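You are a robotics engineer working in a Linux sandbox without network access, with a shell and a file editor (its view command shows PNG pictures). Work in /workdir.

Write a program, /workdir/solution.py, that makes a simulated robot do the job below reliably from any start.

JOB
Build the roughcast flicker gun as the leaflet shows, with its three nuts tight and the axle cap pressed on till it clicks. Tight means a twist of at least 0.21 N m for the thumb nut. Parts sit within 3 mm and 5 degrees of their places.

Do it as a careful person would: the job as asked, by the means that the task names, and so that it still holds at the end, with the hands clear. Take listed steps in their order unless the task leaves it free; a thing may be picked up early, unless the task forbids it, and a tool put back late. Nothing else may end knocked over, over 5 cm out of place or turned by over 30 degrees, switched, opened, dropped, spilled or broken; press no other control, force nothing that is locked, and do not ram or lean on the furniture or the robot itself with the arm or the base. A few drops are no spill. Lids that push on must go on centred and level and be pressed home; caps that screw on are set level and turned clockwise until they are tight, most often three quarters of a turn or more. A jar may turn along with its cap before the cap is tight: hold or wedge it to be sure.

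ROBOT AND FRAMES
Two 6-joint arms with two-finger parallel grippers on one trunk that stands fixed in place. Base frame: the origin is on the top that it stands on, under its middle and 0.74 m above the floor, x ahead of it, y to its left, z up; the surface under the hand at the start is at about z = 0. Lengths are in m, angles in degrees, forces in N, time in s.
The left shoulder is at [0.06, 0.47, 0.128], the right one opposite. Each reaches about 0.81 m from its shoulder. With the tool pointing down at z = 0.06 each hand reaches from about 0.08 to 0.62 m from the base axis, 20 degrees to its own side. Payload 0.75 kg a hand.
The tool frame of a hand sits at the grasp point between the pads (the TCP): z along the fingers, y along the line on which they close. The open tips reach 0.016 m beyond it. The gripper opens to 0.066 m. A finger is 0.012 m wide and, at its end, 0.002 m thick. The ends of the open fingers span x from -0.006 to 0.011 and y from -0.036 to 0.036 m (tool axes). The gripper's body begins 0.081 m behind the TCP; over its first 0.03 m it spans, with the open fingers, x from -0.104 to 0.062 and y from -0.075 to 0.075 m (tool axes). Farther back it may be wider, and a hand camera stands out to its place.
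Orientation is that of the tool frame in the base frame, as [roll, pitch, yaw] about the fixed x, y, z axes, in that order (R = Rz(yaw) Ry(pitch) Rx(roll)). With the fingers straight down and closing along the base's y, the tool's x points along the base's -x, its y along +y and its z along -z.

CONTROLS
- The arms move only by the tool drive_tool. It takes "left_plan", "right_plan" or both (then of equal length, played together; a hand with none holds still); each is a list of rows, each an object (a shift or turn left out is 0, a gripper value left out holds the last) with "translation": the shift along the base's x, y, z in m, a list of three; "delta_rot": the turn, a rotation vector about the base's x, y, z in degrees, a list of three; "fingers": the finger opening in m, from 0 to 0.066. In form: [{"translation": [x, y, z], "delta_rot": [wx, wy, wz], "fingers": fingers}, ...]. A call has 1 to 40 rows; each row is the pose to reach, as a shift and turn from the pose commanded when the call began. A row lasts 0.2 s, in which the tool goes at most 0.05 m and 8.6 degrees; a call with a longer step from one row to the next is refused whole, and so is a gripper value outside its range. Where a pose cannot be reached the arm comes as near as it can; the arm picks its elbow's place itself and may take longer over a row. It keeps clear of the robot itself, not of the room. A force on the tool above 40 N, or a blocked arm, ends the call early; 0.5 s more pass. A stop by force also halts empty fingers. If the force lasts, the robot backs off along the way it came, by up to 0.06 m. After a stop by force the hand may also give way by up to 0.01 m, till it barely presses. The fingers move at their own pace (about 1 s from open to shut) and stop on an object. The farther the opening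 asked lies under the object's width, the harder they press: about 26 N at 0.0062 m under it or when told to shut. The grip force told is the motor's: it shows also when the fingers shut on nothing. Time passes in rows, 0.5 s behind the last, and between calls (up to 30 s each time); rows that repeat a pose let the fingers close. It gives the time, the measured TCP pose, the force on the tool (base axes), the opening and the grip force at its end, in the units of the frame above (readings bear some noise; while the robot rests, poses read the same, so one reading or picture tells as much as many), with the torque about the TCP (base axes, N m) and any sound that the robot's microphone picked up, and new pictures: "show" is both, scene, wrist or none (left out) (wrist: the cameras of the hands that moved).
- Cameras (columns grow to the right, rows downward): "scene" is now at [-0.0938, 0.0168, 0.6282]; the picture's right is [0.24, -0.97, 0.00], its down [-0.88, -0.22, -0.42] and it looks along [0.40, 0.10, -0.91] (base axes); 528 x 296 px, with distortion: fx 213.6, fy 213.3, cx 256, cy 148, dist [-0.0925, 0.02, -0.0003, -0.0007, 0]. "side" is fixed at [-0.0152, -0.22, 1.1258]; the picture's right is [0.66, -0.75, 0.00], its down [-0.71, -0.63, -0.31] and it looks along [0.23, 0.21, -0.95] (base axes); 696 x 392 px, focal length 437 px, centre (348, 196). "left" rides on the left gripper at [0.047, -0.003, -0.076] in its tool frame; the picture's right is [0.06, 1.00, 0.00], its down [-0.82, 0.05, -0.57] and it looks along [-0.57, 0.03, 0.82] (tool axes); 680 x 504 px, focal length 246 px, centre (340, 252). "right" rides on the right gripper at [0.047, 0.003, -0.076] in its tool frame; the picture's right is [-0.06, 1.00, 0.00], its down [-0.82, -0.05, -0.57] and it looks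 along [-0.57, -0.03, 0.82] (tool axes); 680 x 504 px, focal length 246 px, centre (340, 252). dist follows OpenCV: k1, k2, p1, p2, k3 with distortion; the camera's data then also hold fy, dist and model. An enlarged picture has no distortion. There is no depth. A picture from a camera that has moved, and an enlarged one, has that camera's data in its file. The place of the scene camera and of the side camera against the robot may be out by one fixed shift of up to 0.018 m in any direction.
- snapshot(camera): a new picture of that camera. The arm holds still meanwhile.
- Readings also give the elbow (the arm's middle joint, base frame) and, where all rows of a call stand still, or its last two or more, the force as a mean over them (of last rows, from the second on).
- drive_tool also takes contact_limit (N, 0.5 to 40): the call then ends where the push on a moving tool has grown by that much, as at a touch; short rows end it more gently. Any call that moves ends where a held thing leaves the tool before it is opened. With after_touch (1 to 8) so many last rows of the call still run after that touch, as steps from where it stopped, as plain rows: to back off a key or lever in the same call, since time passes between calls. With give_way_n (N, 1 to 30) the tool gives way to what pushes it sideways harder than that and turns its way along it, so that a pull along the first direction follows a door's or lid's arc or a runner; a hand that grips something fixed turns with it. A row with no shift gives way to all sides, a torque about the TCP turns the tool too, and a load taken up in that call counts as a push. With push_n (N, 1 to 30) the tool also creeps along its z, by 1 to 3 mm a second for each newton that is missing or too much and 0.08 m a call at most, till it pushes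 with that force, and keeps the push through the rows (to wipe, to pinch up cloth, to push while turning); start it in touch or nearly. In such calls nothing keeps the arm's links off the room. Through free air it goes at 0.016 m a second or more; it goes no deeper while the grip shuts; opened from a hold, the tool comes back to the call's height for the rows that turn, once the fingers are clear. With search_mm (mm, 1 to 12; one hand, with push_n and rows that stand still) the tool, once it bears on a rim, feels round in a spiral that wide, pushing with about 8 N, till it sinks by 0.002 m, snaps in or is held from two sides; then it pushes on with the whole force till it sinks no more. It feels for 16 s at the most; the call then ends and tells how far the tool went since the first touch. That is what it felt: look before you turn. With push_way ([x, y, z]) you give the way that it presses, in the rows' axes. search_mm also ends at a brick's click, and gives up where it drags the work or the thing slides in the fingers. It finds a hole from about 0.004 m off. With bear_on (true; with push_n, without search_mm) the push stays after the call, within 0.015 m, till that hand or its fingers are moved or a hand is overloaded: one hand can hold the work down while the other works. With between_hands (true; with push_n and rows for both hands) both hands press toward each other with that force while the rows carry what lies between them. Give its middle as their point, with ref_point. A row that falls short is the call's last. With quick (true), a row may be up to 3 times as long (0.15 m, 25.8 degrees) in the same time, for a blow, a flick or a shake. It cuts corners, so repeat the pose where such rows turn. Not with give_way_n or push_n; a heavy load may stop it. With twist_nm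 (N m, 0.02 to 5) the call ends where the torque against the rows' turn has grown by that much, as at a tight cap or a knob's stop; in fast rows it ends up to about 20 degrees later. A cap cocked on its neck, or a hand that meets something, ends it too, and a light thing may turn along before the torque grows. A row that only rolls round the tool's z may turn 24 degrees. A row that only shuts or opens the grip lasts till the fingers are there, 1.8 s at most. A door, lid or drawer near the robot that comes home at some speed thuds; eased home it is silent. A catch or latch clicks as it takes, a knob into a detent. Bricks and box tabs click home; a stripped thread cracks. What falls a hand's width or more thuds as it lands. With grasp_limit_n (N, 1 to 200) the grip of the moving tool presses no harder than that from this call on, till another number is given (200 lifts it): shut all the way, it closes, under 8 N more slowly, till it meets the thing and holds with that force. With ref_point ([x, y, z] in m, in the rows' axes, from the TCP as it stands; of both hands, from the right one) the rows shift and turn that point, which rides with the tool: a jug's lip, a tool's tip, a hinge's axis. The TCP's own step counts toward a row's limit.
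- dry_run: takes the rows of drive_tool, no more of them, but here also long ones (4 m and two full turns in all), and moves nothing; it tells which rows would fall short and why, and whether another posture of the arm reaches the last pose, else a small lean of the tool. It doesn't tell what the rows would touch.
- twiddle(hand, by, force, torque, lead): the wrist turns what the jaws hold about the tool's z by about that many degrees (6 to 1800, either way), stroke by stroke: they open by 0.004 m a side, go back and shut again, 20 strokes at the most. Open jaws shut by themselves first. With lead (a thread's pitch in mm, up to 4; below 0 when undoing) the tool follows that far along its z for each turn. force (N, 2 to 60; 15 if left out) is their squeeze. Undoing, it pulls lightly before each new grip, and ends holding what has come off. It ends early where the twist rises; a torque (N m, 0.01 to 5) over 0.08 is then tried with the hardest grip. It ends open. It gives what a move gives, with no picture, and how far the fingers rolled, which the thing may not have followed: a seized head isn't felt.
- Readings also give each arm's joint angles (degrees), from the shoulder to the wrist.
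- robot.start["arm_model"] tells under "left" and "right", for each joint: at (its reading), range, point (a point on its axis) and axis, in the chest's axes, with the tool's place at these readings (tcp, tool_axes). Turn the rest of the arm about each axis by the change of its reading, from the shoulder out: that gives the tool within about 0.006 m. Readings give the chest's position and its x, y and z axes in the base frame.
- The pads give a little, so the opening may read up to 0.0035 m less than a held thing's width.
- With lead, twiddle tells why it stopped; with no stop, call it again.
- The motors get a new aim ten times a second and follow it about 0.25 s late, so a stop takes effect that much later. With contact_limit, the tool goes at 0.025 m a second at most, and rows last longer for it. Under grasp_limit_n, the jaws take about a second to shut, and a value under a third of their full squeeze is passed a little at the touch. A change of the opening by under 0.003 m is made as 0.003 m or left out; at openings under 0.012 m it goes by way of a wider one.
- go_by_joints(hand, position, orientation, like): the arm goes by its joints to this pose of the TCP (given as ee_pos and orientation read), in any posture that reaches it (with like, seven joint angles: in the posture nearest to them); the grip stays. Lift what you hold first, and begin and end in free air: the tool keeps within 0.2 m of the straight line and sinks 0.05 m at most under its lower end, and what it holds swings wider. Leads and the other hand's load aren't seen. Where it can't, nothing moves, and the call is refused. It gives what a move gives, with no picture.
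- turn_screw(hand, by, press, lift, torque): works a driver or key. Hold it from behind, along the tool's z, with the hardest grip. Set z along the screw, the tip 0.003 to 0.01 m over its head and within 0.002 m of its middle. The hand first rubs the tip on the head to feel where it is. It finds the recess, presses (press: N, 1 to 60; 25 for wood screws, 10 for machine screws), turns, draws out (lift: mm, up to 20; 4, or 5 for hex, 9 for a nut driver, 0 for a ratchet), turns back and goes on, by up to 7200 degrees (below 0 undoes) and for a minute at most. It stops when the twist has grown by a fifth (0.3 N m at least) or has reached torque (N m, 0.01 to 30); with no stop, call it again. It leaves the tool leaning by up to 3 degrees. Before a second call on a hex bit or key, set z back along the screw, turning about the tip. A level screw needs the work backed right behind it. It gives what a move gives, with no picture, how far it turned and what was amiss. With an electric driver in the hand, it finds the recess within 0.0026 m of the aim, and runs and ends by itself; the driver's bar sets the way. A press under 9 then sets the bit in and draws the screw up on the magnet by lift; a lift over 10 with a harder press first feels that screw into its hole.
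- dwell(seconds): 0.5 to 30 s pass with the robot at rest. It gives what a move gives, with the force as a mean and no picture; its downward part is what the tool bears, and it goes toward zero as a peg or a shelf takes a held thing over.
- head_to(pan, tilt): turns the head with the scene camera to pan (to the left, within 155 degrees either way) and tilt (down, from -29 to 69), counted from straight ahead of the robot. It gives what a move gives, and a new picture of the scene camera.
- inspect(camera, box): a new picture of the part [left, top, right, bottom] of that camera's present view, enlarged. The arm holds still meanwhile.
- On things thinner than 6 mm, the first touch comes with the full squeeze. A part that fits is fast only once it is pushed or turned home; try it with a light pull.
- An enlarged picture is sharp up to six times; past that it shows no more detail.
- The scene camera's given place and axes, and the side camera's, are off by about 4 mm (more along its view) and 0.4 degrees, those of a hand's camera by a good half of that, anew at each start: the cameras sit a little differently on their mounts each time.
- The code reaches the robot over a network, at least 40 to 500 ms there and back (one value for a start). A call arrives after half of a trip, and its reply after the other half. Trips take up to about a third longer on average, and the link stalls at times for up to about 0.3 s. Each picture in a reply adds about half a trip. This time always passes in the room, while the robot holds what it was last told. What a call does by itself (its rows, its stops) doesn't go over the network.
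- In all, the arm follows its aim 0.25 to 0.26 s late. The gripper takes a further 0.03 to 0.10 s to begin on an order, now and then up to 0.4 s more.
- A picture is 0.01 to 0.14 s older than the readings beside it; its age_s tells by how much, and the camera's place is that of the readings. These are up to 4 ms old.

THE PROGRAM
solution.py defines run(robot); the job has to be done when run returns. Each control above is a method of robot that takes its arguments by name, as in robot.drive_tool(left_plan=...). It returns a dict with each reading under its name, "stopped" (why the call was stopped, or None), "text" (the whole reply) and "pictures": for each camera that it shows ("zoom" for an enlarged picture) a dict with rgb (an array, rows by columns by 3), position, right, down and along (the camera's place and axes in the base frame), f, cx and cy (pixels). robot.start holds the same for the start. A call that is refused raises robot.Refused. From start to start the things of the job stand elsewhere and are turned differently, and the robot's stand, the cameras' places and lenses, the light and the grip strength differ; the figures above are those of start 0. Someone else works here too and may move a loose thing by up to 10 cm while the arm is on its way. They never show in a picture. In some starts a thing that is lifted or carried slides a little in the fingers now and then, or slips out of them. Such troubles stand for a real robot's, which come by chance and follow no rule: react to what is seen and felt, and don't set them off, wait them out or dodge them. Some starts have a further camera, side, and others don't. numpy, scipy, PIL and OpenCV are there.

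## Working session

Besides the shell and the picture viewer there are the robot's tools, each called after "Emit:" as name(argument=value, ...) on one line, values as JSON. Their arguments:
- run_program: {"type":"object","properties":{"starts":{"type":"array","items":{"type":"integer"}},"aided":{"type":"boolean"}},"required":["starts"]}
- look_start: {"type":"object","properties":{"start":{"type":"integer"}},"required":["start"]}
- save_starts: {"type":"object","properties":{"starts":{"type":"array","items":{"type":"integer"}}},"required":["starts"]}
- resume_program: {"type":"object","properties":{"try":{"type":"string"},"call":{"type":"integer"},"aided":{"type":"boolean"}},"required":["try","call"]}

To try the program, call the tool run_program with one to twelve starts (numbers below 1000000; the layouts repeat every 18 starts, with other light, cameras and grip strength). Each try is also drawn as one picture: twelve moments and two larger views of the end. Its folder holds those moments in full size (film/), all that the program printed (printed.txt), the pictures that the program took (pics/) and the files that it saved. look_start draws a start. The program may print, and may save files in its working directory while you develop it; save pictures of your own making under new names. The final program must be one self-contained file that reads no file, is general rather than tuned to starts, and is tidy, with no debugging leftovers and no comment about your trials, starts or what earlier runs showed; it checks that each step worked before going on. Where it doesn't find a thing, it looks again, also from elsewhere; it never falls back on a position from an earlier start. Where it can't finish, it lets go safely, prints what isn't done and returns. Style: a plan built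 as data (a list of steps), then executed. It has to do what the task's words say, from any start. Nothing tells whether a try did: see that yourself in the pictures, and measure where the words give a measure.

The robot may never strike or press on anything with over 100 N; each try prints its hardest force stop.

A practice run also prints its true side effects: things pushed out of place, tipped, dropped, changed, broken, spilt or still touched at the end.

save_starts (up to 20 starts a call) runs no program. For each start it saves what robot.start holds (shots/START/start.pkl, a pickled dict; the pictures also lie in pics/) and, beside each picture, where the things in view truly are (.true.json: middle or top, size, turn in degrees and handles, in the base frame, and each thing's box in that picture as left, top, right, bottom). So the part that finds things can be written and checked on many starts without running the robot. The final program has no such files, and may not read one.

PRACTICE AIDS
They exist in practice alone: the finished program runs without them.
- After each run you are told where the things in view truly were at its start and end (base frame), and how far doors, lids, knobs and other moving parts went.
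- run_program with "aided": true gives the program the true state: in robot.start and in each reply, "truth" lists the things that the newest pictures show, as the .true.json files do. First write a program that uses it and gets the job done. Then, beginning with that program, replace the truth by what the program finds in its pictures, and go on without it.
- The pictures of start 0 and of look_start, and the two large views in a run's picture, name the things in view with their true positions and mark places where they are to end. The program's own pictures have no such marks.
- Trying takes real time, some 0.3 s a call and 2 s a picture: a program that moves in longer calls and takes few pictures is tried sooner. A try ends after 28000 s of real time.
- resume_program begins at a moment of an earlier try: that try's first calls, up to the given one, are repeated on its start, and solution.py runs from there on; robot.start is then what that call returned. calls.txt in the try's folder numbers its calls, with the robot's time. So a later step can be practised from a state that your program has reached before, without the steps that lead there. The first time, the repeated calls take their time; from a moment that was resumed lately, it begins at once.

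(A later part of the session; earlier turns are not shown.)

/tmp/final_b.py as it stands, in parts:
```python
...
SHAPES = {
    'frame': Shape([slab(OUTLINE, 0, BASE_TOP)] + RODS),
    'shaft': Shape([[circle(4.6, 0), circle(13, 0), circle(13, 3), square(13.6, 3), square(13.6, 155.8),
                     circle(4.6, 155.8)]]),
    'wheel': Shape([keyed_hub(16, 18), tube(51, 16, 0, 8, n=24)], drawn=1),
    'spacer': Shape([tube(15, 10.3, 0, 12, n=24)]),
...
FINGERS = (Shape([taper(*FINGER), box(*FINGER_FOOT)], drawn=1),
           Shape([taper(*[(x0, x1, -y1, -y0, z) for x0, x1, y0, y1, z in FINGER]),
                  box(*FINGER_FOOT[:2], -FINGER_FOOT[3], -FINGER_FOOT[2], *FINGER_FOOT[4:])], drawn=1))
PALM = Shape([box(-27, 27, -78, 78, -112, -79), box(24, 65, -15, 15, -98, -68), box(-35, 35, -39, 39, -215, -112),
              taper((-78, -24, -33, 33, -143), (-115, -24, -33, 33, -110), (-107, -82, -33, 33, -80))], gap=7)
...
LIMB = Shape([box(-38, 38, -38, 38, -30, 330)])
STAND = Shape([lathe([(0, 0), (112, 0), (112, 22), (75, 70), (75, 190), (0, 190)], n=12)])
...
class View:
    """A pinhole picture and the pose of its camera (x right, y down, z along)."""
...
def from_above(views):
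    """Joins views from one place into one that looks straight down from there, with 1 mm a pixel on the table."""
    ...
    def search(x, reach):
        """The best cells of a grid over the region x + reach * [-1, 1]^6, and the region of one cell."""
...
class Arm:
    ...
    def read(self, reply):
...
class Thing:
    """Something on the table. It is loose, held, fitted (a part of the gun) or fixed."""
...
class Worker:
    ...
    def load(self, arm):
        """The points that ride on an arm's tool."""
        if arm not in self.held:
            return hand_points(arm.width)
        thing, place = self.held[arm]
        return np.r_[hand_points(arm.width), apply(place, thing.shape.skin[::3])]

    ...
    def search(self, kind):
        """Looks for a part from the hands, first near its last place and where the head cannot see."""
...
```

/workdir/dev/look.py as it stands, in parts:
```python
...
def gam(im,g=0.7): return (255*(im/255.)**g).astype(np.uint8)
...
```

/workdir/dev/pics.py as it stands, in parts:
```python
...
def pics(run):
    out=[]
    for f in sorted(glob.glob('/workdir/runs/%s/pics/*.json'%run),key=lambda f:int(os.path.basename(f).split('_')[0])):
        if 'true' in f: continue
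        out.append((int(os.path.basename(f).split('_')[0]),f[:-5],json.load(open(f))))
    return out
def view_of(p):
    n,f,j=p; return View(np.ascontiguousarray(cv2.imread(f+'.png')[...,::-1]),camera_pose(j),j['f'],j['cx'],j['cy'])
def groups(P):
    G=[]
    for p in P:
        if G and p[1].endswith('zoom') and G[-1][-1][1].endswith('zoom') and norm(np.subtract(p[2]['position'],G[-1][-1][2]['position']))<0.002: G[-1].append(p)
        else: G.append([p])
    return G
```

```bash
cd /workdir && cat dev/logger.py 2>/dev/null; cat dev/look.py; cat dev/pics.py; cat /tmp/a8.py; cat /tmp/a6.py; cat dev/t.sh
```

```text
import pickle,time,traceback,os
np.set_printoptions(precision=2,suppress=True,linewidth=200)
class Logged:
    def __init__(s,r): s._r=r; s.start=r.start; s.Refused=r.Refused; s.log=[]; s.tag=''; s.last=r.start
    def __getattr__(s,n):
        if n.startswith('_'): raise AttributeError(n)
        def f(**kw):
            t=time.time(); r=getattr(s._r,n)(**kw); s.log.append((n,s.tag,kw,{k:v for k,v in r.items() if k!='pictures'},time.time()-t))
            if 'time_s' in r: s.last=r
            return r
        return f
    def save(s): pickle.dump(({k:v for k,v in s.start.items() if k!='pictures'},s.log),open('log.pkl','wb'))
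DEV={'n':0,'base':0}
OUT=open('trace.txt','w')
def fmt(a):
    if isinstance(a,(float,np.floating)): return '%.2f'%a
    if isinstance(a,np.ndarray) and a.shape==(4,4): return '<%.1f %.1f %.1f y%.1f t%.1f>'%(*a[:3,3],yaw_of(a),tilt_of(a))
    if isinstance(a,tuple): return '('+' '.join(fmt(x) for x in a)+')'
    return str(a)
def pack(v): return (cv2.imencode('.jpg',v.rgb,[cv2.IMWRITE_JPEG_QUALITY,97,cv2.IMWRITE_JPEG_SAMPLING_FACTOR,cv2.IMWRITE_JPEG_SAMPLING_FACTOR_444])[1],v.pose,v.f,v.cx,v.cy)
def named(covers):
    names={id(v):k for k,v in SHAPES.items()}; names.update({id(FINGERS[0]):'f0',id(FINGERS[1]):'f1',id(STAND):'stand',id(PALM):'palm',id(LIMB):'limb'})
    return [(names[id(s)],T) for s,T in covers]
def TRACE(what,*a):
    r=DEV['r']; head='%d %.0fs'%(len(r.log)+DEV['base'],r.last['time_s'])
    if what=='sight':
        thing,found,views,covers=a; DEV['n']+=1
        os.makedirs('sights',exist_ok=True)
        pickle.dump(dict(kind=thing.kind,guess=thing.pose,pose=found.pose,views=[pack(v) for v in views],covers=named(covers)),open('sights/%03d.pkl'%DEV['n'],'wb'))
        print(head,'sight#%d'%DEV['n'],thing.kind,fmt(found.pose),'d',untwist(inv(thing.pose)@found.pose).round(1),'m %.2f/%.2f seen %.2f'%(found.score,found.firm,found.seen),file=OUT,flush=True)
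    else: print(head,what,*[fmt(x) for x in a],file=OUT,flush=True)
survey0=survey
def survey(view,things,covers,ghosts=()):
    before=[(t.kind,t.pose,t.state) for t in things]; old=list(things); DEV['n']+=1; os.makedirs('sights',exist_ok=True)
    pickle.dump(dict(view=pack(view),things=before,covers=named(covers)),open('sights/%03d_survey.pkl'%DEV['n'],'wb'))
    hints=survey0(view,things,covers,ghosts)
    TRACE('survey#%d'%DEV['n'],'gone',*[(t.kind,t.pose) for t in old if t not in things],'new',*[(t.kind,t.pose) for t in things if t not in old],'missing',[k for k,l in LOOKS.items() if sum(t.kind==k for t in things)<l.count],hints)
    return hints
def save_state(job,name):
    r=DEV['r']; rig=job.rig; call=len(r.log)+DEV['base']; b=job.bench
    d=dict(call=call,head=rig.head_flaw,lens=rig.lens,walls=b.walls,things=[{k:v for k,v in t.__dict__.items() if k!='shape'} for t in b.things],
        arms={s:dict({k:v for k,v in a.__dict__.items() if k not in('rig','flaws')},values=a.flaws.values) for s,a in rig.arms.items()},
        held={a.side:(b.things.index(t),p) for a,(t,p) in job.held.items()},start={'pictures':{k:dict(v,rgb=np.zeros_like(v['rgb'])) for k,v in r.start['pictures'].items()}},
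        job={k:v for k,v in job.__dict__.items() if k not in('rig','bench','arms','held','ghosts')})
    import gzip
    pickle.dump(d,gzip.open('state_%s.pkl'%name,'wb',1)); TRACE('STATE',name,call)
def load_state(r,path):
    import gzip
    d=pickle.load(gzip.open(path,'rb')); DEV['base']=d['call']
    now=r.start; r.start=dict(now,pictures=d['start']['pictures'])
    job=Job.__new__(Job); d['job'].pop('clicked',0); d['job'].setdefault('clues',{}); d['job'].setdefault('hints',{}); d['job'].setdefault('ghosts',[]); job.__dict__.update(d['job']); rig=job.rig=Rig.__new__(Rig); rig.robot=r; rig.heard=''; rig.lens=d['lens']; rig.head_flaw=d['head']; rig.arms={}
    for s,v in d['arms'].items():
        a=Arm.__new__(Arm); a.flaws=Flaws(s,v.pop('values')); a.__dict__.update(v); a.rig=rig; rig.arms[s]=a
    job.arms=list(rig.arms.values()); job.bench=Bench(job.arms,[],d['walls'])
    for v in d['things']: t=Thing(v['kind'],v['pose']); t.__dict__.update(v); job.bench.things.append(t)
    job.held={rig.arms[s]:(job.bench.things[i],p) for s,(i,p) in d['held'].items()}
    if 'time_s' not in r.last: r.last=dict(time_s=0)
    DEV['job']=job
    return job
def steps(job,first=0,last=99):
    DEV['job']=job
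    for k in range(first,min(last+1,len(PLAN))):
        DEV['k']=k; job.do(PLAN[k]); save_state(job,'s%d'%k); DEV['r'].save()
    print('DONE')
def run(robot):
    r=DEV['r']=Logged(robot); t=time.time()
    try: go(r)
    except Exception as e:
        print('step',DEV.get('k'),repr(e)); traceback.print_exc(file=OUT)
        if 'job' in DEV: save_state(DEV['job'],'crash')
    finally: r.save(); OUT.flush(); print('wall %.0f cpu %.0f calls %d'%(time.time()-t,time.process_time(),len(r.log)))
# dev helpers: load sources, start-2 views, overlays
import sys,glob,pickle,time
sys.path.insert(0,'/workdir/dev')
for f in sorted(glob.glob('/workdir/src/*.py')): exec(compile(open(f).read(),f,'exec'))
from mont import mont
np.set_printoptions(precision=2,suppress=True,linewidth=200)
def gam(im,g=0.7): return (255*(im/255.)**g).astype(np.uint8)
def overlay(view,things,covers=(),g=0.7,crop=False,gap=5,out=None):
    im=gam(view.rgb,g).copy(); allp=[]
    k=1
    for sh,T in things:
        P,D=view.contour(sh,T,list(covers)+[t for t in things if t[1] is not T],gap)
        if len(P): allp.append(view.project(apply(T,P)))
    if crop and allp:
        a=np.concatenate(allp); x0,y0=np.maximum(a.min(0)-25,0).astype(int); x1,y1=(a.max(0)+25).astype(int)
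        im=im[y0:y1,x0:x1]; k=min(680/im.shape[1],504/im.shape[0]); im=cv2.resize(im,None,fx=k,fy=k,interpolation=cv2.INTER_CUBIC)
        allp=[(p-(x0,y0)+.5)*k-.5 for p in allp]
    cols=[(0,255,0),(255,0,255),(0,255,255),(255,255,0),(255,60,60)]
    for i,p in enumerate(allp):
        for u in p: cv2.circle(im,(int(u[0]*16),int(u[1]*16)),13,cols[i%5],-1,cv2.LINE_AA,4)
    return im
def old_views():
    V=pickle.load(open('/workdir/dev/views2.pkl','rb')); o={}
    for k,v in V.items():
        T=np.eye(4); T[:3,:3]=v['R']; T[:3,3]=v['t']*1000
        o[k]=View(v['rgb'],T,v['f'],v['cx'],v['cy']); o[k].src=v
    return o
def rect(v,T,half,res,grid=10,g=0.6):
    n=int(2*half/res); a=(np.arange(n)+.5)*res-half
    P=apply(T,np.stack(list(np.meshgrid(a,-a))+[np.zeros((n,n))],-1))
    uv=v.project(P).astype(np.float32)
    im=gam(cv2.remap(v.rgb,uv[...,0],uv[...,1],cv2.INTER_CUBIC),g)
    if grid:
        gg=im.copy()
        for s in np.arange(-int(half/grid),int(half/grid)+1):
            i=int((s*grid+half)/res); col=(255,0,0) if s==0 else (0,255,0)
            cv2.line(gg,(i,0),(i,n),col); cv2.line(gg,(0,i),(n,i),col)
        im=cv2.addWeighted(im,0.7,gg,0.3,0)
    return im
def TRACE(*a): pass
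def sight(run,n):
    d=pickle.load(open(glob.glob('/workdir/runs/%s*/sights/%03d.pkl'%(run,n))[0],'rb'))
    S=dict(SHAPES,tip=SHAPES['rod'],f0=FINGERS[0],f1=FINGERS[1],palm=PALM,limb=LIMB,stand=STAND)
    d['views']=[View(cv2.imdecode(b,1),*r) for b,*r in d['views']]; d['covers']=[(S[k],T) for k,T in d['covers']]; d['shape']=S[d['kind']]
    return d
def sheet(ims,cols=2,out='/tmp/m.png',scale=1):
    ims=[cv2.copyMakeBorder(cv2.resize(i,None,fx=min(680/i.shape[1],504/i.shape[0]),fy=min(680/i.shape[1],504/i.shape[0])),0,504,0,680,0)[:504,:680] for i in ims]
    while len(ims)%cols: ims.append(0*ims[0])
    m=np.vstack([np.hstack(ims[i:i+cols]) for i in range(0,len(ims),cols)])
    cv2.imwrite(out,cv2.resize(m,None,fx=scale,fy=scale,interpolation=cv2.INTER_AREA)[...,::-1])
exec(open('/workdir/dev/look.py').read())
import json,os,re
def pics(run):
    out=[]
    for f in sorted(glob.glob('/workdir/runs/%s/pics/*.json'%run),key=lambda f:int(os.path.basename(f).split('_')[0])):
        if 'true' in f: continue
        out.append((int(os.path.basename(f).split('_')[0]),f[:-5],json.load(open(f))))
    return out
def view_of(p):
    n,f,j=p; return View(np.ascontiguousarray(cv2.imread(f+'.png')[...,::-1]),camera_pose(j),j['f'],j['cx'],j['cy'])
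def groups(P):
    G=[]
    for p in P:
        if G and p[1].endswith('zoom') and G[-1][-1][1].endswith('zoom') and norm(np.subtract(p[2]['position'],G[-1][-1][2]['position']))<0.002: G[-1].append(p)
        else: G.append([p])
    return G
exec(open('/workdir/dev/look.py').read())
import types,os
os.chdir('/tmp'); exec(open('/workdir/dev/logger.py').read())
r=types.SimpleNamespace(start={},last={'time_s':0},log=[]); DEV['r']=r
for run in ('90','92','88'):
  job=load_state(r,'/workdir/runs/046_start%s/state_s5.pkl'%run); b=job.bench; rng=np.random.default_rng(0)
  for kind in ('nut','spacer','cap'):
    if not b.all('loose',kind): continue
    thing=b.all('loose',kind)[0]; places=b.spare_places(thing,True); hold=None
    for n,k in enumerate(rng.permutation(min(len(places),400))[:60]):
        place=places[k]; spec=GRIPS[kind]; GRIPS[kind]=spec._replace(tilts=(-40,50,55,60))
        hold=b.choose(thing,place,place[2,3]+10); GRIPS[kind]=spec
        if hold: break
    print(run,kind,n,hold and (hold.cost,fmt(place),fmt(hold.grip)))
exec(open('/workdir/dev/pics.py').read())
def gun(v):
    best=None
    rests=[upright(0,0,117,y) for y in ANY_WAY]
    for T in itertools.islice(scan(v,'plate',rests,5,[],STANDS),3):
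        f=fit(SHAPES['plate'],T,(5,5,3,.3,.3,4),[v],[]); f=fit(SHAPES['plate'],f.pose,(2,2,3,.3,.3,2),[v],[])
        if best is None or f.merit>best.merit: best=f
    return best
for run,first in (('043_start92',830),('043_start90',895)):
    G=groups(pics(run)); g=[g for g in G if g[0][0]==first][0]
    v=from_above([view_of(p) for p in g[1:]])
    f=gun(v); print(run,f.merit,f.pose[:3,3],yaw_of(f.pose))
    b=Bench([], [Thing('post',np.eye(4)),Thing('frame',upright(*f.pose[:2,3],0,yaw_of(f.pose)))],None)
    b=b.ahead([s for s in PLAN[:23] if s.action=='mount'])
    base=b.things
    survey(v,base,STANDS); print([(t.kind,apply(t.pose,t.shape.middle).round()) for t in base if t.state!='fitted'])
    base=[t for t in base if not(t.kind=='nut' and t.state=='loose')]
    pickle.dump([(t.kind,t.pose,t.state) for t in base],open('/tmp/base_%s.pkl'%run,'wb'))
    k=0
    for g in G:
        if g[0][0]<first or len(g) not in (4,24,34): continue
        k+=1
        if k>13: break
        v=from_above([view_of(p) for p in g[(len(g)>4):]])
        things=list(base); t0=time.time(); h=survey(v,things,STANDS)
        print('  ',g[0][0],len(g),v.pose[:3,3].round(),[(t.kind,apply(t.pose,t.shape.middle).round(),round(tilt_of(t.pose)),np.degrees(np.arctan2(t.pose[1,2],t.pose[0,2])).round()) for t in things if t not in base],h,'%.0f'%(time.time()-t0))
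# dev/t.sh run from to : trace lines by call number
awk -v a=$2 -v b=$3 '$1>=a && $1<=b' /workdir/runs/$1/trace.txt | sed -E 's/ +/ /g; s/\[ /[/g' | cut -c1-${4:-170}
```

```bash
cd /workdir/runs && ls 048_start102 051_start102 | head -40; sed -n 325,350p 048_start102/calls.txt | cut -c1-260; cat 048_start102/printed.txt | head -30; ls 048_start102/pics | head -8; cat 048_start102/pics/$(ls 048_start102/pics | grep json | head -1)
```

```text
048_start102:
calls.txt
film
film.png
pics
printed.txt
solution.py

051_start102:
calls.txt
film
film.png
log.pkl
pics
printed.txt
sights
solution.py
state_s0.pkl
state_s1.pkl
state_s10.pkl
state_s11.pkl
state_s12.pkl
state_s13.pkl
state_s14.pkl
state_s2.pkl
state_s3.pkl
state_s4.pkl
state_s5.pkl
state_s6.pkl
state_s7.pkl
state_s8.pkl
state_s9.pkl
trace.txt
325 510.8 s snapshot
326 511.0 s inspect
327 512.4 s drive_tool
328 516.2 s drive_tool
329 516.3 s snapshot
330 516.4 s inspect
331 517.7 s drive_tool
332 519.1 s drive_tool
333 520.2 s drive_tool
334 522.0 s drive_tool
335 522.0 s snapshot
336 522.2 s inspect
337 522.5 s inspect
338 528.8 s drive_tool
339 528.9 s snapshot
340 529.0 s inspect
341 529.4 s inspect
342 531.1 s drive_tool
343 532.4 s drive_tool
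344 533.6 s drive_tool
345 535.7 s drive_tool
346 536.7 s drive_tool
347 538.0 s drive_tool
348 539.2 s drive_tool
349 541.4 s drive_tool
350 542.3 s drive_tool
first wheel: the left hand lost what it held
fourth wheel: it does not go on
fourth wheel: there is no room to put the wheel down
fourth wheel: there is no room to put the wheel down
fourth wheel: there is no room to put the wheel down
fourth wheel: there is no room to put the wheel down
fourth wheel: there is no room to put the wheel down
fourth wheel: there is no room to put the wheel down
fourth wheel: there is no room to put the wheel down
fourth wheel: there is no room to put the wheel down
fourth wheel: there is no room to put the wheel down
fourth wheel: there is no room to put the wheel down
fourth wheel: there is no room to put the wheel down
fourth wheel: there is no room to put the wheel down
fourth wheel: there is no room to put the wheel down
fourth wheel: there is no room to put the wheel down
fourth wheel: there is no room to put the wheel down
Stopped at "fourth wheel": it failed 16 times. Not done: fourth wheel, handle, flicker bar, hood, upper plate, set on the first nut, tighten the first nut, set on the second nut, tighten the second nut, set on the third nut, tighten the third nut, crank, axle cap, press the cap home, take the hands away.
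000_left.json
000_left.png
000_right.json
000_right.png
000_scene.json
000_scene.png
000_side.json
000_side.png
{"position": [0.2787, 0.3978, 0.418], "right": [-0.0587, 0.9983, 0.0039], "down": [0.826, 0.0464, 0.5618], "along": [0.5607, 0.0362, -0.8273], "f": 245.8, "cx": 340.0, "cy": 252.0, "age_s": 0.048}
```

```bash
cd /workdir/runs && grep -n "fourth wheel" 051_start102/trace.txt; awk '/== fourth wheel/{p=1} p' 051_start102/trace.txt | sed -E 's/ +/ /g; s/\[ /[/g' | cut -c1-170 | head -40; ls -d */trace.txt | wc -l
```

```text
151:300 505s == fourth wheel left 2.08 <192.6 -182.4 0.0 y70.4 t0.0> <2.4 2.4 28.1 y-135.0 t150.0> -180 0.00
166:324 537s seated fourth wheel (1.87 0.18) 1.44
300 505s == fourth wheel left 2.08 <192.6 -182.4 0.0 y70.4 t0.0> <2.4 2.4 28.1 y-135.0 t150.0> -180 0.00
304 511s sight#56 wheel <192.5 -182.3 0.2 y71.9 t0.1> d [0.1 0.2 0.2 -0.1 0. 1.6] m 0.87/0.80 seen 0.98
306 514s at grip 0.80 [0.19 -1.03 -0.1 ]
307 515s shut 31.10 [-0.7 -1.03 -0.3 0. -0.31 -0.06]
310 516s sight#57 wheel <191.1 -180.6 45.2 y71.8 t0.6> d [-0.2 1.3 -0.5 0.1 -0. 0.1] m 0.84/0.78 seen 0.94
310 516s in hand 31.10 [-0.22 1.33 -0.63 0.14 -0.02 0.12]
311 516s sight#58 frame <318.8 137.1 -0.1 y-97.7 t0.0> d [-1. -0.3 -0. 0. -0. 0.1] m 0.85/0.80 seen 0.30
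314 524s sight#59 wheel <379.9 175.4 192.2 y83.4 t0.4> d [0.2 0.2 -0.2 0.1 -0.2 0.1] m 0.74/0.67 seen 1.00
314 524s in hand 31.10 [0.08 0.06 0.06 0.07 -0.14 0.14]
315 524s sight#60 shaft <318.9 141.8 5.5 y-97.3 t0.7> d [-2.6 0.2 2.1 -0. 0.5 -0.8] m 0.71/0.59 seen 0.37
317 528s above [-0.15 0.01 5.2 -0.09 0.33 0.27]
318 529s peck [-1.07 -1.5 -2.56 -0.32 0.52 0.24] [-1.8 -0.1 4.6]
319 532s peck [-2.02 -0.14 -7.43 -0.1 0.18 -0.19] [-0.9 -1.5 0.1]
320 534s down [-1.83 -0.22 0.04 -0.37 0.31 0.05] [0.8 -1.6 2. ] None
324 537s sight#61 wheel <319.6 138.1 97.0 y82.1 t0.1> d [-1.7 -0.7 0. 0. -0.1 -0.2] m 0.75/0.70 seen 0.47
324 537s seated fourth wheel (1.87 0.18) 1.44
324 537s STATE s14 324
123
```

```bash
cd /workdir/runs && cat > /tmp/b1.py <<'E'
import re,glob,numpy as np
rows=[]
for f in sorted(glob.glob('/workdir/runs/0[345]*/trace.txt')):
    L=open(f).read().splitlines()
    step=''
    for i,l in enumerate(L):
        if ' == ' in l: step=l.split(' == ')[1].split(' left')[0].split(' right')[0]
        m=re.search(r'sight#(\d+) (shaft|frame|rod|axle) <(.*?)> d \[(.*?)\] m ([\d.]+)/([\d.]+) seen ([\d.]+)',l)
        if m and i and 'in hand' in L[i-1] and ('sight' in L[i-2]) and not (m[2]=='frame' and 'above' not in ''.join(L[i+1:i+2])):
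            d=np.array(m[4].split(),float)
            h=156 if m[2]=='shaft' else 0
            tip=d[:2]+h*np.radians([d[4],-d[3]])
            # following outcome
            nxt=[]
            for k in L[i+1:i+14]:
                if 'peck' in k: nxt.append('p')
                elif 'down' in k: nxt.append('D'); break
                elif 'sight' in k: break
            rows.append((f.split('/')[3],m[1],m[2],step,np.hypot(*tip),d[2],d[5],float(m[5])+float(m[6]),float(m[7]),''.join(nxt)))
for kind in ('shaft','frame','rod','axle'):
    R=[r for r in rows if r[2]==kind]
    a=np.array([r[4:8] for r in R])
    print(kind,len(R))
    for j,n in enumerate(('shift','z','yaw','merit')):
        print('  ',n,np.percentile(abs(a[:,j]),[1,5,50,90,95,99,100]).round(2))
    for r in R:
        if r[4]>4.5 or (kind=='shaft' and abs(r[6])>5) or r[7]<1.05 or 'D' not in r[9]: print('     ',r[0],r[1],r[3],'%.1f z%.1f y%.1f m%.2f seen%.2f'%r[4:9],r[9])
E
python3 /tmp/b1.py | head -150
```

```text
shaft 486
   shift [0.18 0.38 1.34 2.48 2.79 3.48 5.84]
   z [0.  0.  0.5 1.9 2.6 3.5 4.6]
   yaw [0.   0.1  0.9  2.5  2.9  3.76 8.4 ]
   merit [0.93 1.03 1.27 1.41 1.44 1.52 1.74]
      031_start25 30 second spacer 2.0 z0.6 y0.2 m1.02 seen0.51 pD
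      031_start27 34 second spacer 1.0 z1.9 y-0.3 m1.40 seen0.37 pppppp
      031_start27 37 second spacer 1.0 z0.1 y0.5 m1.44 seen0.47 pppppp
      031_start27 40 second spacer 0.4 z-0.4 y-1.1 m1.38 seen0.49 pppppp
      035_start30 121 crank 3.0 z1.1 y8.4 m0.98 seen0.30 pD
      035_start32 134 crank 1.7 z0.1 y-1.5 m1.04 seen0.25 pD
      035_start35 12 first wheel 0.1 z0.2 y1.9 m1.16 seen0.30 pppppp
      035_start35 15 first wheel 0.4 z-0.3 y-3.1 m1.43 seen0.94 pppppp
      035_start44 125 crank 2.2 z0.3 y0.1 m0.99 seen0.23 pD
      038_start36 125 crank 1.3 z0.2 y-0.4 m1.03 seen0.32 ppD
      038_start38 121 crank 2.2 z1.9 y0.0 m0.95 seen0.23 pppD
      038_start41 129 crank 1.1 z0.3 y-2.0 m1.01 seen0.28 ppD
      038_start46 128 crank 0.9 z1.6 y-1.1 m0.99 seen0.28 pD
      039_start50 34 second spacer 2.6 z-1.0 y-7.0 m1.24 seen0.48 pppD
      039_start50 40 third wheel 3.1 z0.3 y0.3 m1.37 seen0.45 pppppp
      039_start50 43 third wheel 4.5 z0.8 y-0.3 m1.29 seen0.43 pppppp
      039_start52 168 crank 2.8 z-0.6 y-0.1 m0.97 seen0.18 pD
      039_start53 146 crank 0.2 z0.7 y1.3 m0.96 seen0.23 pD
      039_start55 150 crank 0.4 z0.1 y2.2 m0.87 seen0.26 pppD
      039_start56 144 crank 1.6 z0.2 y-0.6 m1.04 seen0.24 ppppD
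      040_start59 124 crank 1.4 z-0.2 y2.8 m1.03 seen0.28 ppD
      040_start61 129 crank 0.8 z1.3 y4.1 m1.01 seen0.29 pD
      040_start62 127 crank 2.3 z0.2 y-1.5 m0.93 seen0.22 pD
      040_start63 34 second spacer 2.1 z1.4 y1.2 m1.36 seen0.46 pppppp
      040_start63 37 second spacer 1.9 z0.8 y-1.1 m1.48 seen0.48 pppppp
      040_start63 52 third spacer 2.1 z0.5 y0.8 m1.15 seen0.34 pppppp
      040_start63 55 third spacer 0.6 z0.6 y-1.0 m1.40 seen0.37 pppppp
      040_start63 58 third spacer 1.1 z0.2 y0.8 m1.44 seen0.38 pppppp
      040_start63 61 third spacer 1.5 z0.2 y-0.9 m1.33 seen0.34 pppppp
      040_start64 30 second spacer 1.1 z-1.2 y-1.1 m1.42 seen0.48 pppppp
      040_start64 123 crank 0.3 z-0.8 y-0.2 m1.02 seen0.25 pD
      040_start65 134 crank 2.2 z0.1 y3.0 m0.93 seen0.26 pD
      040_start67 46 third spacer 0.4 z1.2 y-1.6 m1.22 seen0.36 pppppp
      040_start68 131 crank 2.1 z0.3 y0.4 m0.96 seen0.27 ppppD
      040_start69 128 crank 1.1 z0.4 y-0.8 m0.95 seen0.27 ppD
      040_start70 39 third wheel 2.0 z1.5 y-5.5 m1.12 seen0.41 pD
      041_start59 5 first wheel 1.4 z-0.1 y-0.8 m1.40 seen0.38 p
      042_start71 38 square shaft 2.7 z1.4 y0.0 m1.58 seen0.39 
      042_start71 39 square shaft 5.8 z0.6 y0.0 m0.59 seen0.23 
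      042_start71 49 square shaft 1.9 z3.4 y0.0 m1.72 seen0.52 
      042_start71 50 square shaft 2.0 z-1.2 y0.0 m1.74 seen0.08 
      042_start71 185 crank 3.3 z0.8 y0.2 m0.92 seen0.23 pD
      042_start74 159 crank 2.0 z0.3 y0.7 m0.96 seen0.23 pppD
      042_start84 46 second spacer 1.0 z-0.3 y0.9 m1.03 seen0.45 pD
      042_start84 162 crank 1.5 z0.3 y-0.6 m0.93 seen0.31 pD
      042_start85 165 crank 1.1 z0.8 y1.4 m0.85 seen0.30 
      042_start85 168 crank 1.5 z0.0 y-0.1 m0.93 seen0.29 pD
      042_start86 148 crank 1.1 z0.2 y-0.6 m0.94 seen0.27 ppD
frame 176
   shift [0.   0.1  0.3  0.51 0.61 0.81 0.81]
   z [0.  0.  0.2 0.4 0.4 0.6 0.6]
   yaw [0.   0.   0.   0.1  0.1  0.12 0.2 ]
   merit [1.37 1.44 1.63 1.7  1.72 1.73 1.75]
      038_start36 58 handle 0.3 z0.0 y-0.1 m1.41 seen0.43 pppppp
      038_start42 62 handle 0.2 z-0.1 y0.0 m1.66 seen0.35 pppppp
      038_start42 85 handle 0.1 z-0.2 y0.0 m1.57 seen0.59 pppppp
      038_start46 57 handle 0.3 z-0.1 y0.0 m1.61 seen0.31 pppppp
      042_start84 73 handle 0.5 z-0.2 y0.1 m1.49 seen0.32 pppppp
rod 159
   shift [0.22 0.41 0.92 1.53 1.65 1.91 2.06]
   z [0.   0.   0.3  0.7  0.91 1.75 2.1 ]
   yaw [0. 0. 0. 0. 0. 0. 0.]
   merit [1.15 1.24 1.49 1.62 1.66 1.69 1.72]
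      031_start28 95 set on the second nut 1.3 z0.6 y0.0 m1.51 seen0.76 pppppp
      038_start36 97 set on the second nut 1.7 z0.3 y0.0 m1.02 seen0.90 pD
      038_start43 93 set on the second nut 0.4 z-0.6 y-0.0 m1.26 seen0.72 pppppp
      038_start46 96 set on the second nut 0.8 z0.7 y-0.0 m1.70 seen0.74 pppppp
      040_start62 80 set on the first nut 1.5 z-0.7 y-0.0 m1.59 seen0.73 pppppp
axle 59
   shift [0.08 0.28 0.86 1.5  1.56 1.93 2.22]
   z [0.   0.   0.3  0.92 1.13 1.68 1.8 ]
   yaw [0. 0. 0. 0. 0. 0. 0.]
   merit [0.91 0.95 1.14 1.4  1.49 1.5  1.5 ]
      031_start25 149 axle cap 1.6 z0.3 y-0.0 m1.03 seen0.80 ppD
      031_start27 157 axle cap 0.7 z-0.4 y0.0 m1.03 seen0.72 pD
      031_start29 148 axle cap 1.2 z-0.3 y-0.0 m0.95 seen0.75 pD
      035_start30 127 axle cap 0.8 z-0.4 y0.0 m1.11 seen0.76 pppppp
      035_start35 133 axle cap 1.1 z0.1 y0.0 m0.91 seen0.87 ppD
      038_start36 131 axle cap 0.0 z1.0 y0.0 m1.34 seen0.61 pppppp
      038_start38 127 axle cap 0.5 z0.0 y-0.0 m0.97 seen0.88 pD
      038_start41 135 axle cap 0.9 z0.2 y-0.0 m1.04 seen0.63 pppD
      038_start45 128 axle cap 0.9 z0.2 y0.0 m0.90 seen0.89 pD
      038_start47 128 axle cap 0.4 z-0.4 y0.0 m1.03 seen0.78 pD
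      039_start52 194 axle cap 1.3 z0.1 y0.0 m0.99 seen0.73 pD
      040_start63 163 axle cap 1.5 z0.3 y0.0 m1.29 seen0.63 pppppp
      040_start63 166 axle cap 1.2 z0.2 y0.0 m1.23 seen0.65 pppppp
      040_start63 169 axle cap 1.5 z0.1 y-0.0 m1.15 seen0.64 pppppp
      040_start65 140 axle cap 0.9 z-0.5 y-0.0 m1.01 seen0.77 ppppD
      040_start66 131 axle cap 0.9 z-0.1 y0.0 m1.04 seen0.72 pppppp
      040_start66 134 axle cap 0.9 z0.1 y0.0 m1.14 seen0.69 pppppp
      040_start66 137 axle cap 1.3 z0.2 y0.0 m1.10 seen0.64 pppppp
      042_start73 179 axle cap 0.8 z-0.2 y-0.0 m0.99 seen0.80 pD
      042_start84 172 axle cap 1.7 z0.1 y-0.0 m0.93 seen0.74 pD
```

```bash
cd /workdir/runs && cat > /tmp/b2.py <<'E'
import re,glob,numpy as np
n=0
for f in sorted(glob.glob('/workdir/runs/0[345]*/trace.txt')):
    L=open(f).read().splitlines()
    step=''
    for i,l in enumerate(L):
        if ' == ' in l: step=l.split(' == ')[1].split(' left')[0].split(' right')[0]
        m=re.search(r'in hand ([\d.]+) \[(.*?)\]',l)
        if m:
            n+=1
            d=np.array(m[2].split(),float); s=re.search(r'sight#(\d+) (\w+) .* m ([\d.]+)/([\d.]+)',L[i-1])
            if np.hypot(d[3],d[4])>7 or (abs(d[5])>4 and s[2] in('wheel','crank','plate','hood','shaft')):
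                nxt=[]
                for k in L[i+1:i+14]:
                    if 'peck' in k: nxt.append('p')
                    elif 'down' in k: nxt.append('D'); break
                    elif 'TROUBLE' in k: nxt.append('T'); break
                    elif 'in hand' in k: nxt.append('h')
                print(f.split('/')[3],s[1],s[2],step,d.round(1),'%.2f'%(float(s[3])+float(s[4])),'after peck' if 'peck' in ''.join(L[i-3:i]) else '',''.join(nxt))
print(n)
E
python3 /tmp/b2.py | sed -E 's/ +/ /g' | head -120
```

```text
031_start24 72 plate upper plate [-0.4 1. 0.2 1. -0.3 -6.3] 1.40 hppppD
031_start25 79 hood hood [-5.2 -1.8 -0.4 -1.1 0.9 5. ] 1.17 hpD
031_start25 92 plate upper plate [ 0.2 -0.8 -0.5 -1. 2.1 6.2] 1.56 hppD
031_start28 75 plate upper plate [-0.5 -2. 0.1 -2.2 0.2 6.3] 1.20 ppppD
035_start30 65 hood hood [-6.4 -2.9 -1. -1. 0.1 5.4] 1.14 hppppD
035_start33 72 plate upper plate [ 0.6 0.6 -0.5 0. -0.5 6.2] 1.55 hpppD
035_start34 72 plate upper plate [-0.8 0.1 -0.4 -1.7 0.9 -7.1] 1.35 hppD
035_start35 51 wheel fourth wheel [ 3.7 -1. -0.3 -7.6 -13.8 -1.1] 1.43 hpppD
035_start35 74 plate upper plate [ 0.2 0.1 -0.1 -1.9 1.4 -6.4] 1.33 hppD
035_start44 72 plate upper plate [ 0. -0.4 -0.2 -5.4 2.5 -8.1] 1.32 hppD
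038_start36 75 plate upper plate [-0. -1.4 -0.6 -1.5 2.3 5.3] 1.32 hppD
038_start36 122 crank crank [-0.4 -2.6 -0.1 1.7 2.1 4.2] 0.96 hppD
038_start37 95 handle handle [ 43.1 -0.9 11.8 -0.6 -33.7 0.2] 1.26 hh
038_start37 111 handle handle [-61.6 3.6 31.5 2.3 47. -0.9] 1.36 h
038_start39 78 hood hood [-5.3 -1.6 0.1 -1.5 0.1 4.9] 1.12 hppD
038_start40 71 plate upper plate [-0.3 0.7 -0.4 -0.1 0.2 -7. ] 1.35 hpppD
038_start41 67 hood hood [ 2.7 -4. -0.6 -1.1 0.5 -4.4] 1.31 hpppppp
038_start41 74 plate upper plate [ 0.6 -0.3 -0.8 -0.3 0.2 -7.1] 1.34 hppppD
038_start42 97 hood hood [ 3.1 -3.2 -2.1 -1.5 0.6 -4.1] 1.31 hpppppD
038_start42 104 plate upper plate [ 1.6 -1.2 -0.6 -3.2 1.5 -6.7] 1.44 hppD
038_start43 71 plate upper plate [-0.2 -0.6 -0.8 -0.2 0.5 5.3] 1.45 hpppD
038_start45 67 hood hood [-4.4 0.9 -0. 0. -0.2 4.1] 1.17 hppD
038_start46 74 plate upper plate [ 0.5 -2.3 0.4 -1.7 0.4 6.1] 1.52 hppppD
039_start50 89 hood hood [ 3.5 -2.7 -0.7 -1.3 0.4 -4.6] 1.29 hppppD
039_start51 80 plate upper plate [ 1.3 -0.2 -0.6 0.2 -0.4 6.3] 1.43 hppD
039_start52 101 plate upper plate [-0.6 -0.2 -0.4 -3.3 2. -6.2] 1.27 hppD
039_start52 183 cap axle cap [-0.6 -2.9 1.6 -7.8 -1.6 -0. ] 0.89 hhh
039_start53 11 wheel first wheel [ 0.2 -0.1 -1.2 0.1 -0.2 -4.8] 1.41 pD
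039_start53 88 plate upper plate [ 1. 0.7 -0.2 0.2 -0. -7.8] 1.32 hppD
039_start55 83 hood hood [-5. -0.6 -1.2 -0.8 0. 4.4] 1.31 hpppppD
039_start55 88 plate upper plate [-0.7 -1. -0.4 -0.2 0.1 -6.6] 1.27 hppD
039_start56 79 hood hood [ 3.3 -4.7 -1.6 -1.9 0.2 -4.6] 1.02 hppD
039_start56 84 plate upper plate [ 0.4 1. -0.2 0.4 -0.1 5.5] 1.34 T
039_start56 92 plate upper plate [-0.5 -0.1 -0.1 -2. 1.2 -7.2] 1.30 hppD
039_start57 123 hood hood [-5.8 -2.6 -0.4 -1.4 0.2 5.3] 1.23 hppD
039_start58 85 hood hood [-5.2 -1.6 -1.4 -0.9 -0.1 4.3] 1.28 hppppD
039_start58 90 plate upper plate [ 0.3 -2. 0. 0.5 0.4 -7. ] 1.35 T
039_start58 102 plate upper plate [ 0. -6.5 3.3 -18.6 0.2 0.3] 1.39 after peck ppppppppD
040_start60 70 plate upper plate [-0.2 0.6 -0.2 -0.5 0.2 -6.5] 1.35 hppD
040_start61 74 hood hood [-6.3 -0.9 -0.8 -0.9 0.3 4.6] 1.27 hppppppD
040_start61 79 plate upper plate [ 0.7 -1. -0.3 0.2 -0.4 5.4] 1.48 hpppD
040_start62 67 hood hood [ 2.7 -3.5 -1.1 -1.3 0.5 -4.2] 1.23 hpppppD
040_start62 74 plate upper plate [-0.5 -0.9 0.3 -1.3 0.4 -5. ] 1.23 ppD
040_start64 71 plate upper plate [ 1. -1.2 -0.4 -4.1 1.2 6. ] 1.43 hppD
040_start67 75 hood hood [ 3. -2.9 -0.7 -0.8 0.4 -4.1] 1.31 hppD
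040_start68 71 hood hood [ 3.6 -4.3 -1.1 -1. 0.3 -4.2] 1.29 hppppppp
040_start68 75 hood hood [ 18.7 -2.3 4. -1.1 -11.1 -0.3] 1.28 ppD
040_start70 75 plate upper plate [-0.1 -0.2 -0.4 -0. -0.1 -6.4] 1.17 hppD
042_start71 120 hood hood [ 3.5 -5.7 -2.3 -2.3 0.2 -4.2] 1.23 hppD
042_start72 88 plate upper plate [ 0.2 0.1 -0.6 -1.8 3.2 6.9] 1.48 T
042_start72 100 plate upper plate [-1. -0.2 0.4 -0.2 0.6 -7.6] 1.40 ppppD
042_start73 86 hood hood [-5.2 -3.8 -0.9 -1.2 0. 4.8] 1.26 hppD
042_start73 91 plate upper plate [ 0.2 0.8 -0.3 -0.4 0.4 -6. ] 1.35 hpppD
042_start74 89 plate upper plate [ 0.6 -0.4 0.2 -2.8 0.4 5.2] 1.36 hppD
042_start75 78 hood hood [-5.5 -0.9 -0.2 -1.3 0.1 4.5] 1.18 T
042_start75 94 plate upper plate [-0.2 -0.5 -0.6 -1.7 3.3 5.4] 1.61 hppD
042_start79 75 hood hood [-6. -2.5 -0.7 -0.4 0.7 5.4] 1.15 T
042_start81 87 hood flicker bar [ 4.6 -1.2 -0.6 0.3 0.2 -4.4] 1.18 T
042_start82 88 plate upper plate [ 1.4 1.1 -0. 0.5 -0.2 6.4] 1.43 hpppD
042_start84 97 hood hood [-6. -2.4 -1. -1.2 -0. 5.6] 1.09 hppppppD
042_start85 78 hood hood [ 1.8 -5.7 -2.4 -2.1 1. -4.2] 1.30 T
042_start85 86 hood hood [ 3.5 -3.4 -0.8 -0.8 0.4 -4.8] 1.32 hppppppD
042_start85 181 cap axle cap [ 0.9 3.4 2.6 10.4 -2.3 0. ] 0.96 hh
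042_start86 84 hood hood [ 2.9 -4.4 -0.8 -1.4 0.3 -4. ] 1.28 hppppD
2316
```

```bash
cd /workdir/runs && grep -H "lost what\|not in the hand\|not seen in the hand" 0[345]*/printed.txt | sed -E 's/\/printed.txt:/ /; s/: the (left|right) hand lost what it held//' | grep -v "^04[12]" | awk '{r=$1; $1=""; a[r]=a[r] "," $0} END{for(k in a) print k, a[k]}' | sort; ls -d 03[1-9]* 040* 043* 048* | wc -l; grep -n "TROUBLE\|survey" 042_start79/trace.txt | cut -c1-220 | head -20
```

```text
031_start24 , set on the first nut
031_start27 , third wheel: the wheel is not seen in the hand, flicker bar
031_start29 , hood: the hood is not seen in the hand
038_start37 , handle: the handle is not seen in the hand
038_start38 , second wheel
038_start40 , set on the first nut
038_start42 , handle: the handle is not in the hand
038_start49 , handle
039_start50 , hood: the hood is not seen in the hand, set on the first nut
039_start51 , hood: the hood is not seen in the hand
039_start52 , square shaft, handle
039_start53 , hood: the hood is not seen in the hand
039_start54 , first spacer: the spacer is not seen in the hand
039_start55 , hood: the hood is not seen in the hand
039_start58 , hood
040_start61 , first wheel
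040_start69 , upper plate
043_start90 , set on the third nut, set on the third nut, set on the third nut, set on the third nut
043_start92 , set on the third nut
043_start93 , upper plate, upper plate
048_start101 , third wheel, upper plate
048_start102 , first wheel
048_start105 , bring the crank within reach, bring the crank within reach, first wheel
048_start107 , square shaft
048_start99 , set on the third nut
75
1:71 109s survey#1 gone new (leaflet <489.5 -7.8 -0.0 y0.1 t0.0>) (frame <278.1 33.4 -0.0 y-92.5 t0.0>) (plate <383.5 269.6 -0.0 y-91.5 t0.0>) (hood <372.1 -215.0 -0.1 y-90.7 t0.0>) (rack <334.1 456.5 -0.0 y-89.8 t0.1>) 
150:279 533s TROUBLE (test drop) handle 3 28
154:304 553s survey#55 gone new (handle <195.3 355.3 14.6 y-10.0 t89.9>) missing ['cap'] {'cap': array([ 357.51, -634.52])}
155:304 553s TROUBLE handle the handle is not on its seat
157:321 553s survey#57 gone new missing ['cap'] {'cap': array([ 357.57, -634.56])}
208:402 738s TROUBLE (test drop) hood 4 22
210:406 748s TROUBLE hood the hood is not seen in the hand
214:436 795s survey#81 gone (hood <200.0 -200.0 0.0 y-92.5 t0.0>) new (cap <494.8 -265.9 0.0 y0.0 t0.0>) missing ['hood'] {}
216:453 795s survey#83 gone new missing ['hood'] {}
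217:459 869s survey#84 gone (nut <36.2 86.2 -0.0 y-0.9 t0.0>) new missing ['hood', 'nut'] {}
219:466 911s survey#85 gone new missing ['hood', 'nut'] {'nut': array([368.78, 125.6 ])}
221:473 943s survey#86 gone new missing ['hood', 'nut'] {}
223:480 981s survey#87 gone new missing ['hood', 'nut'] {'nut': array([355.25, 127.27])}
225:487 1015s survey#88 gone (nut <114.8 -29.7 -0.0 y0.5 t0.0>) new missing ['hood', 'nut'] {}
227:493 1052s survey#89 gone new missing ['hood', 'nut'] {}
229:499 1083s survey#90 gone (crank <444.8 38.5 0.0 y-93.4 t0.0>) new missing ['hood', 'crank', 'nut'] {'crank': array([441.26,   1.91])}
231:506 1121s survey#91 gone new missing ['hood', 'crank', 'nut'] {'nut': array([243.58, 491.8 ])}
233:513 1161s survey#92 gone new missing ['hood', 'crank', 'nut'] {}
235:520 1203s survey#93 gone new (crank <445.1 38.9 -0.0 y-93.8 t0.0>) (nut <114.8 -29.7 -0.0 y1.2 t0.0>) (nut <36.1 86.2 0.1 y-0.8 t0.0>) missing ['hood'] {}
237:520 1203s TROUBLE hood no hood is to be seen
```

```bash
cd /workdir && cat > /tmp/b3.py <<'E'
exec(open('/workdir/dev/pics.py').read())
S=dict(SHAPES,f0=FINGERS[0],f1=FINGERS[1],palm=PALM,limb=LIMB,stand=STAND)
def sv(run,n):
    d=pickle.load(open('/workdir/runs/%s/sights/%03d_survey.pkl'%(run,n),'rb'))
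    b,*r=d['view']; v=View(cv2.imdecode(b,1),*r); things=[]
    for k,T,s in d['things']:
        t=Thing(k,T); t.state=s; things.append(t)
    return v,things,[(S[k],T) for k,T in d['covers']]
if __name__=='__main__':
    v,things,c=sv('042_start79',81)
    G=groups(pics('048_start105')); g=[g for g in G if g[0][0]==134][0]; w=from_above([view_of(p) for p in g[1:]])
    cv2.imwrite('/tmp/m.png',np.vstack([gam(v.rgb)[150:800,200:1400],gam(w.rgb)[150:800,200:1400]])[...,::-1])
E
python3 /tmp/b3.py
```

```text
(no output)
```

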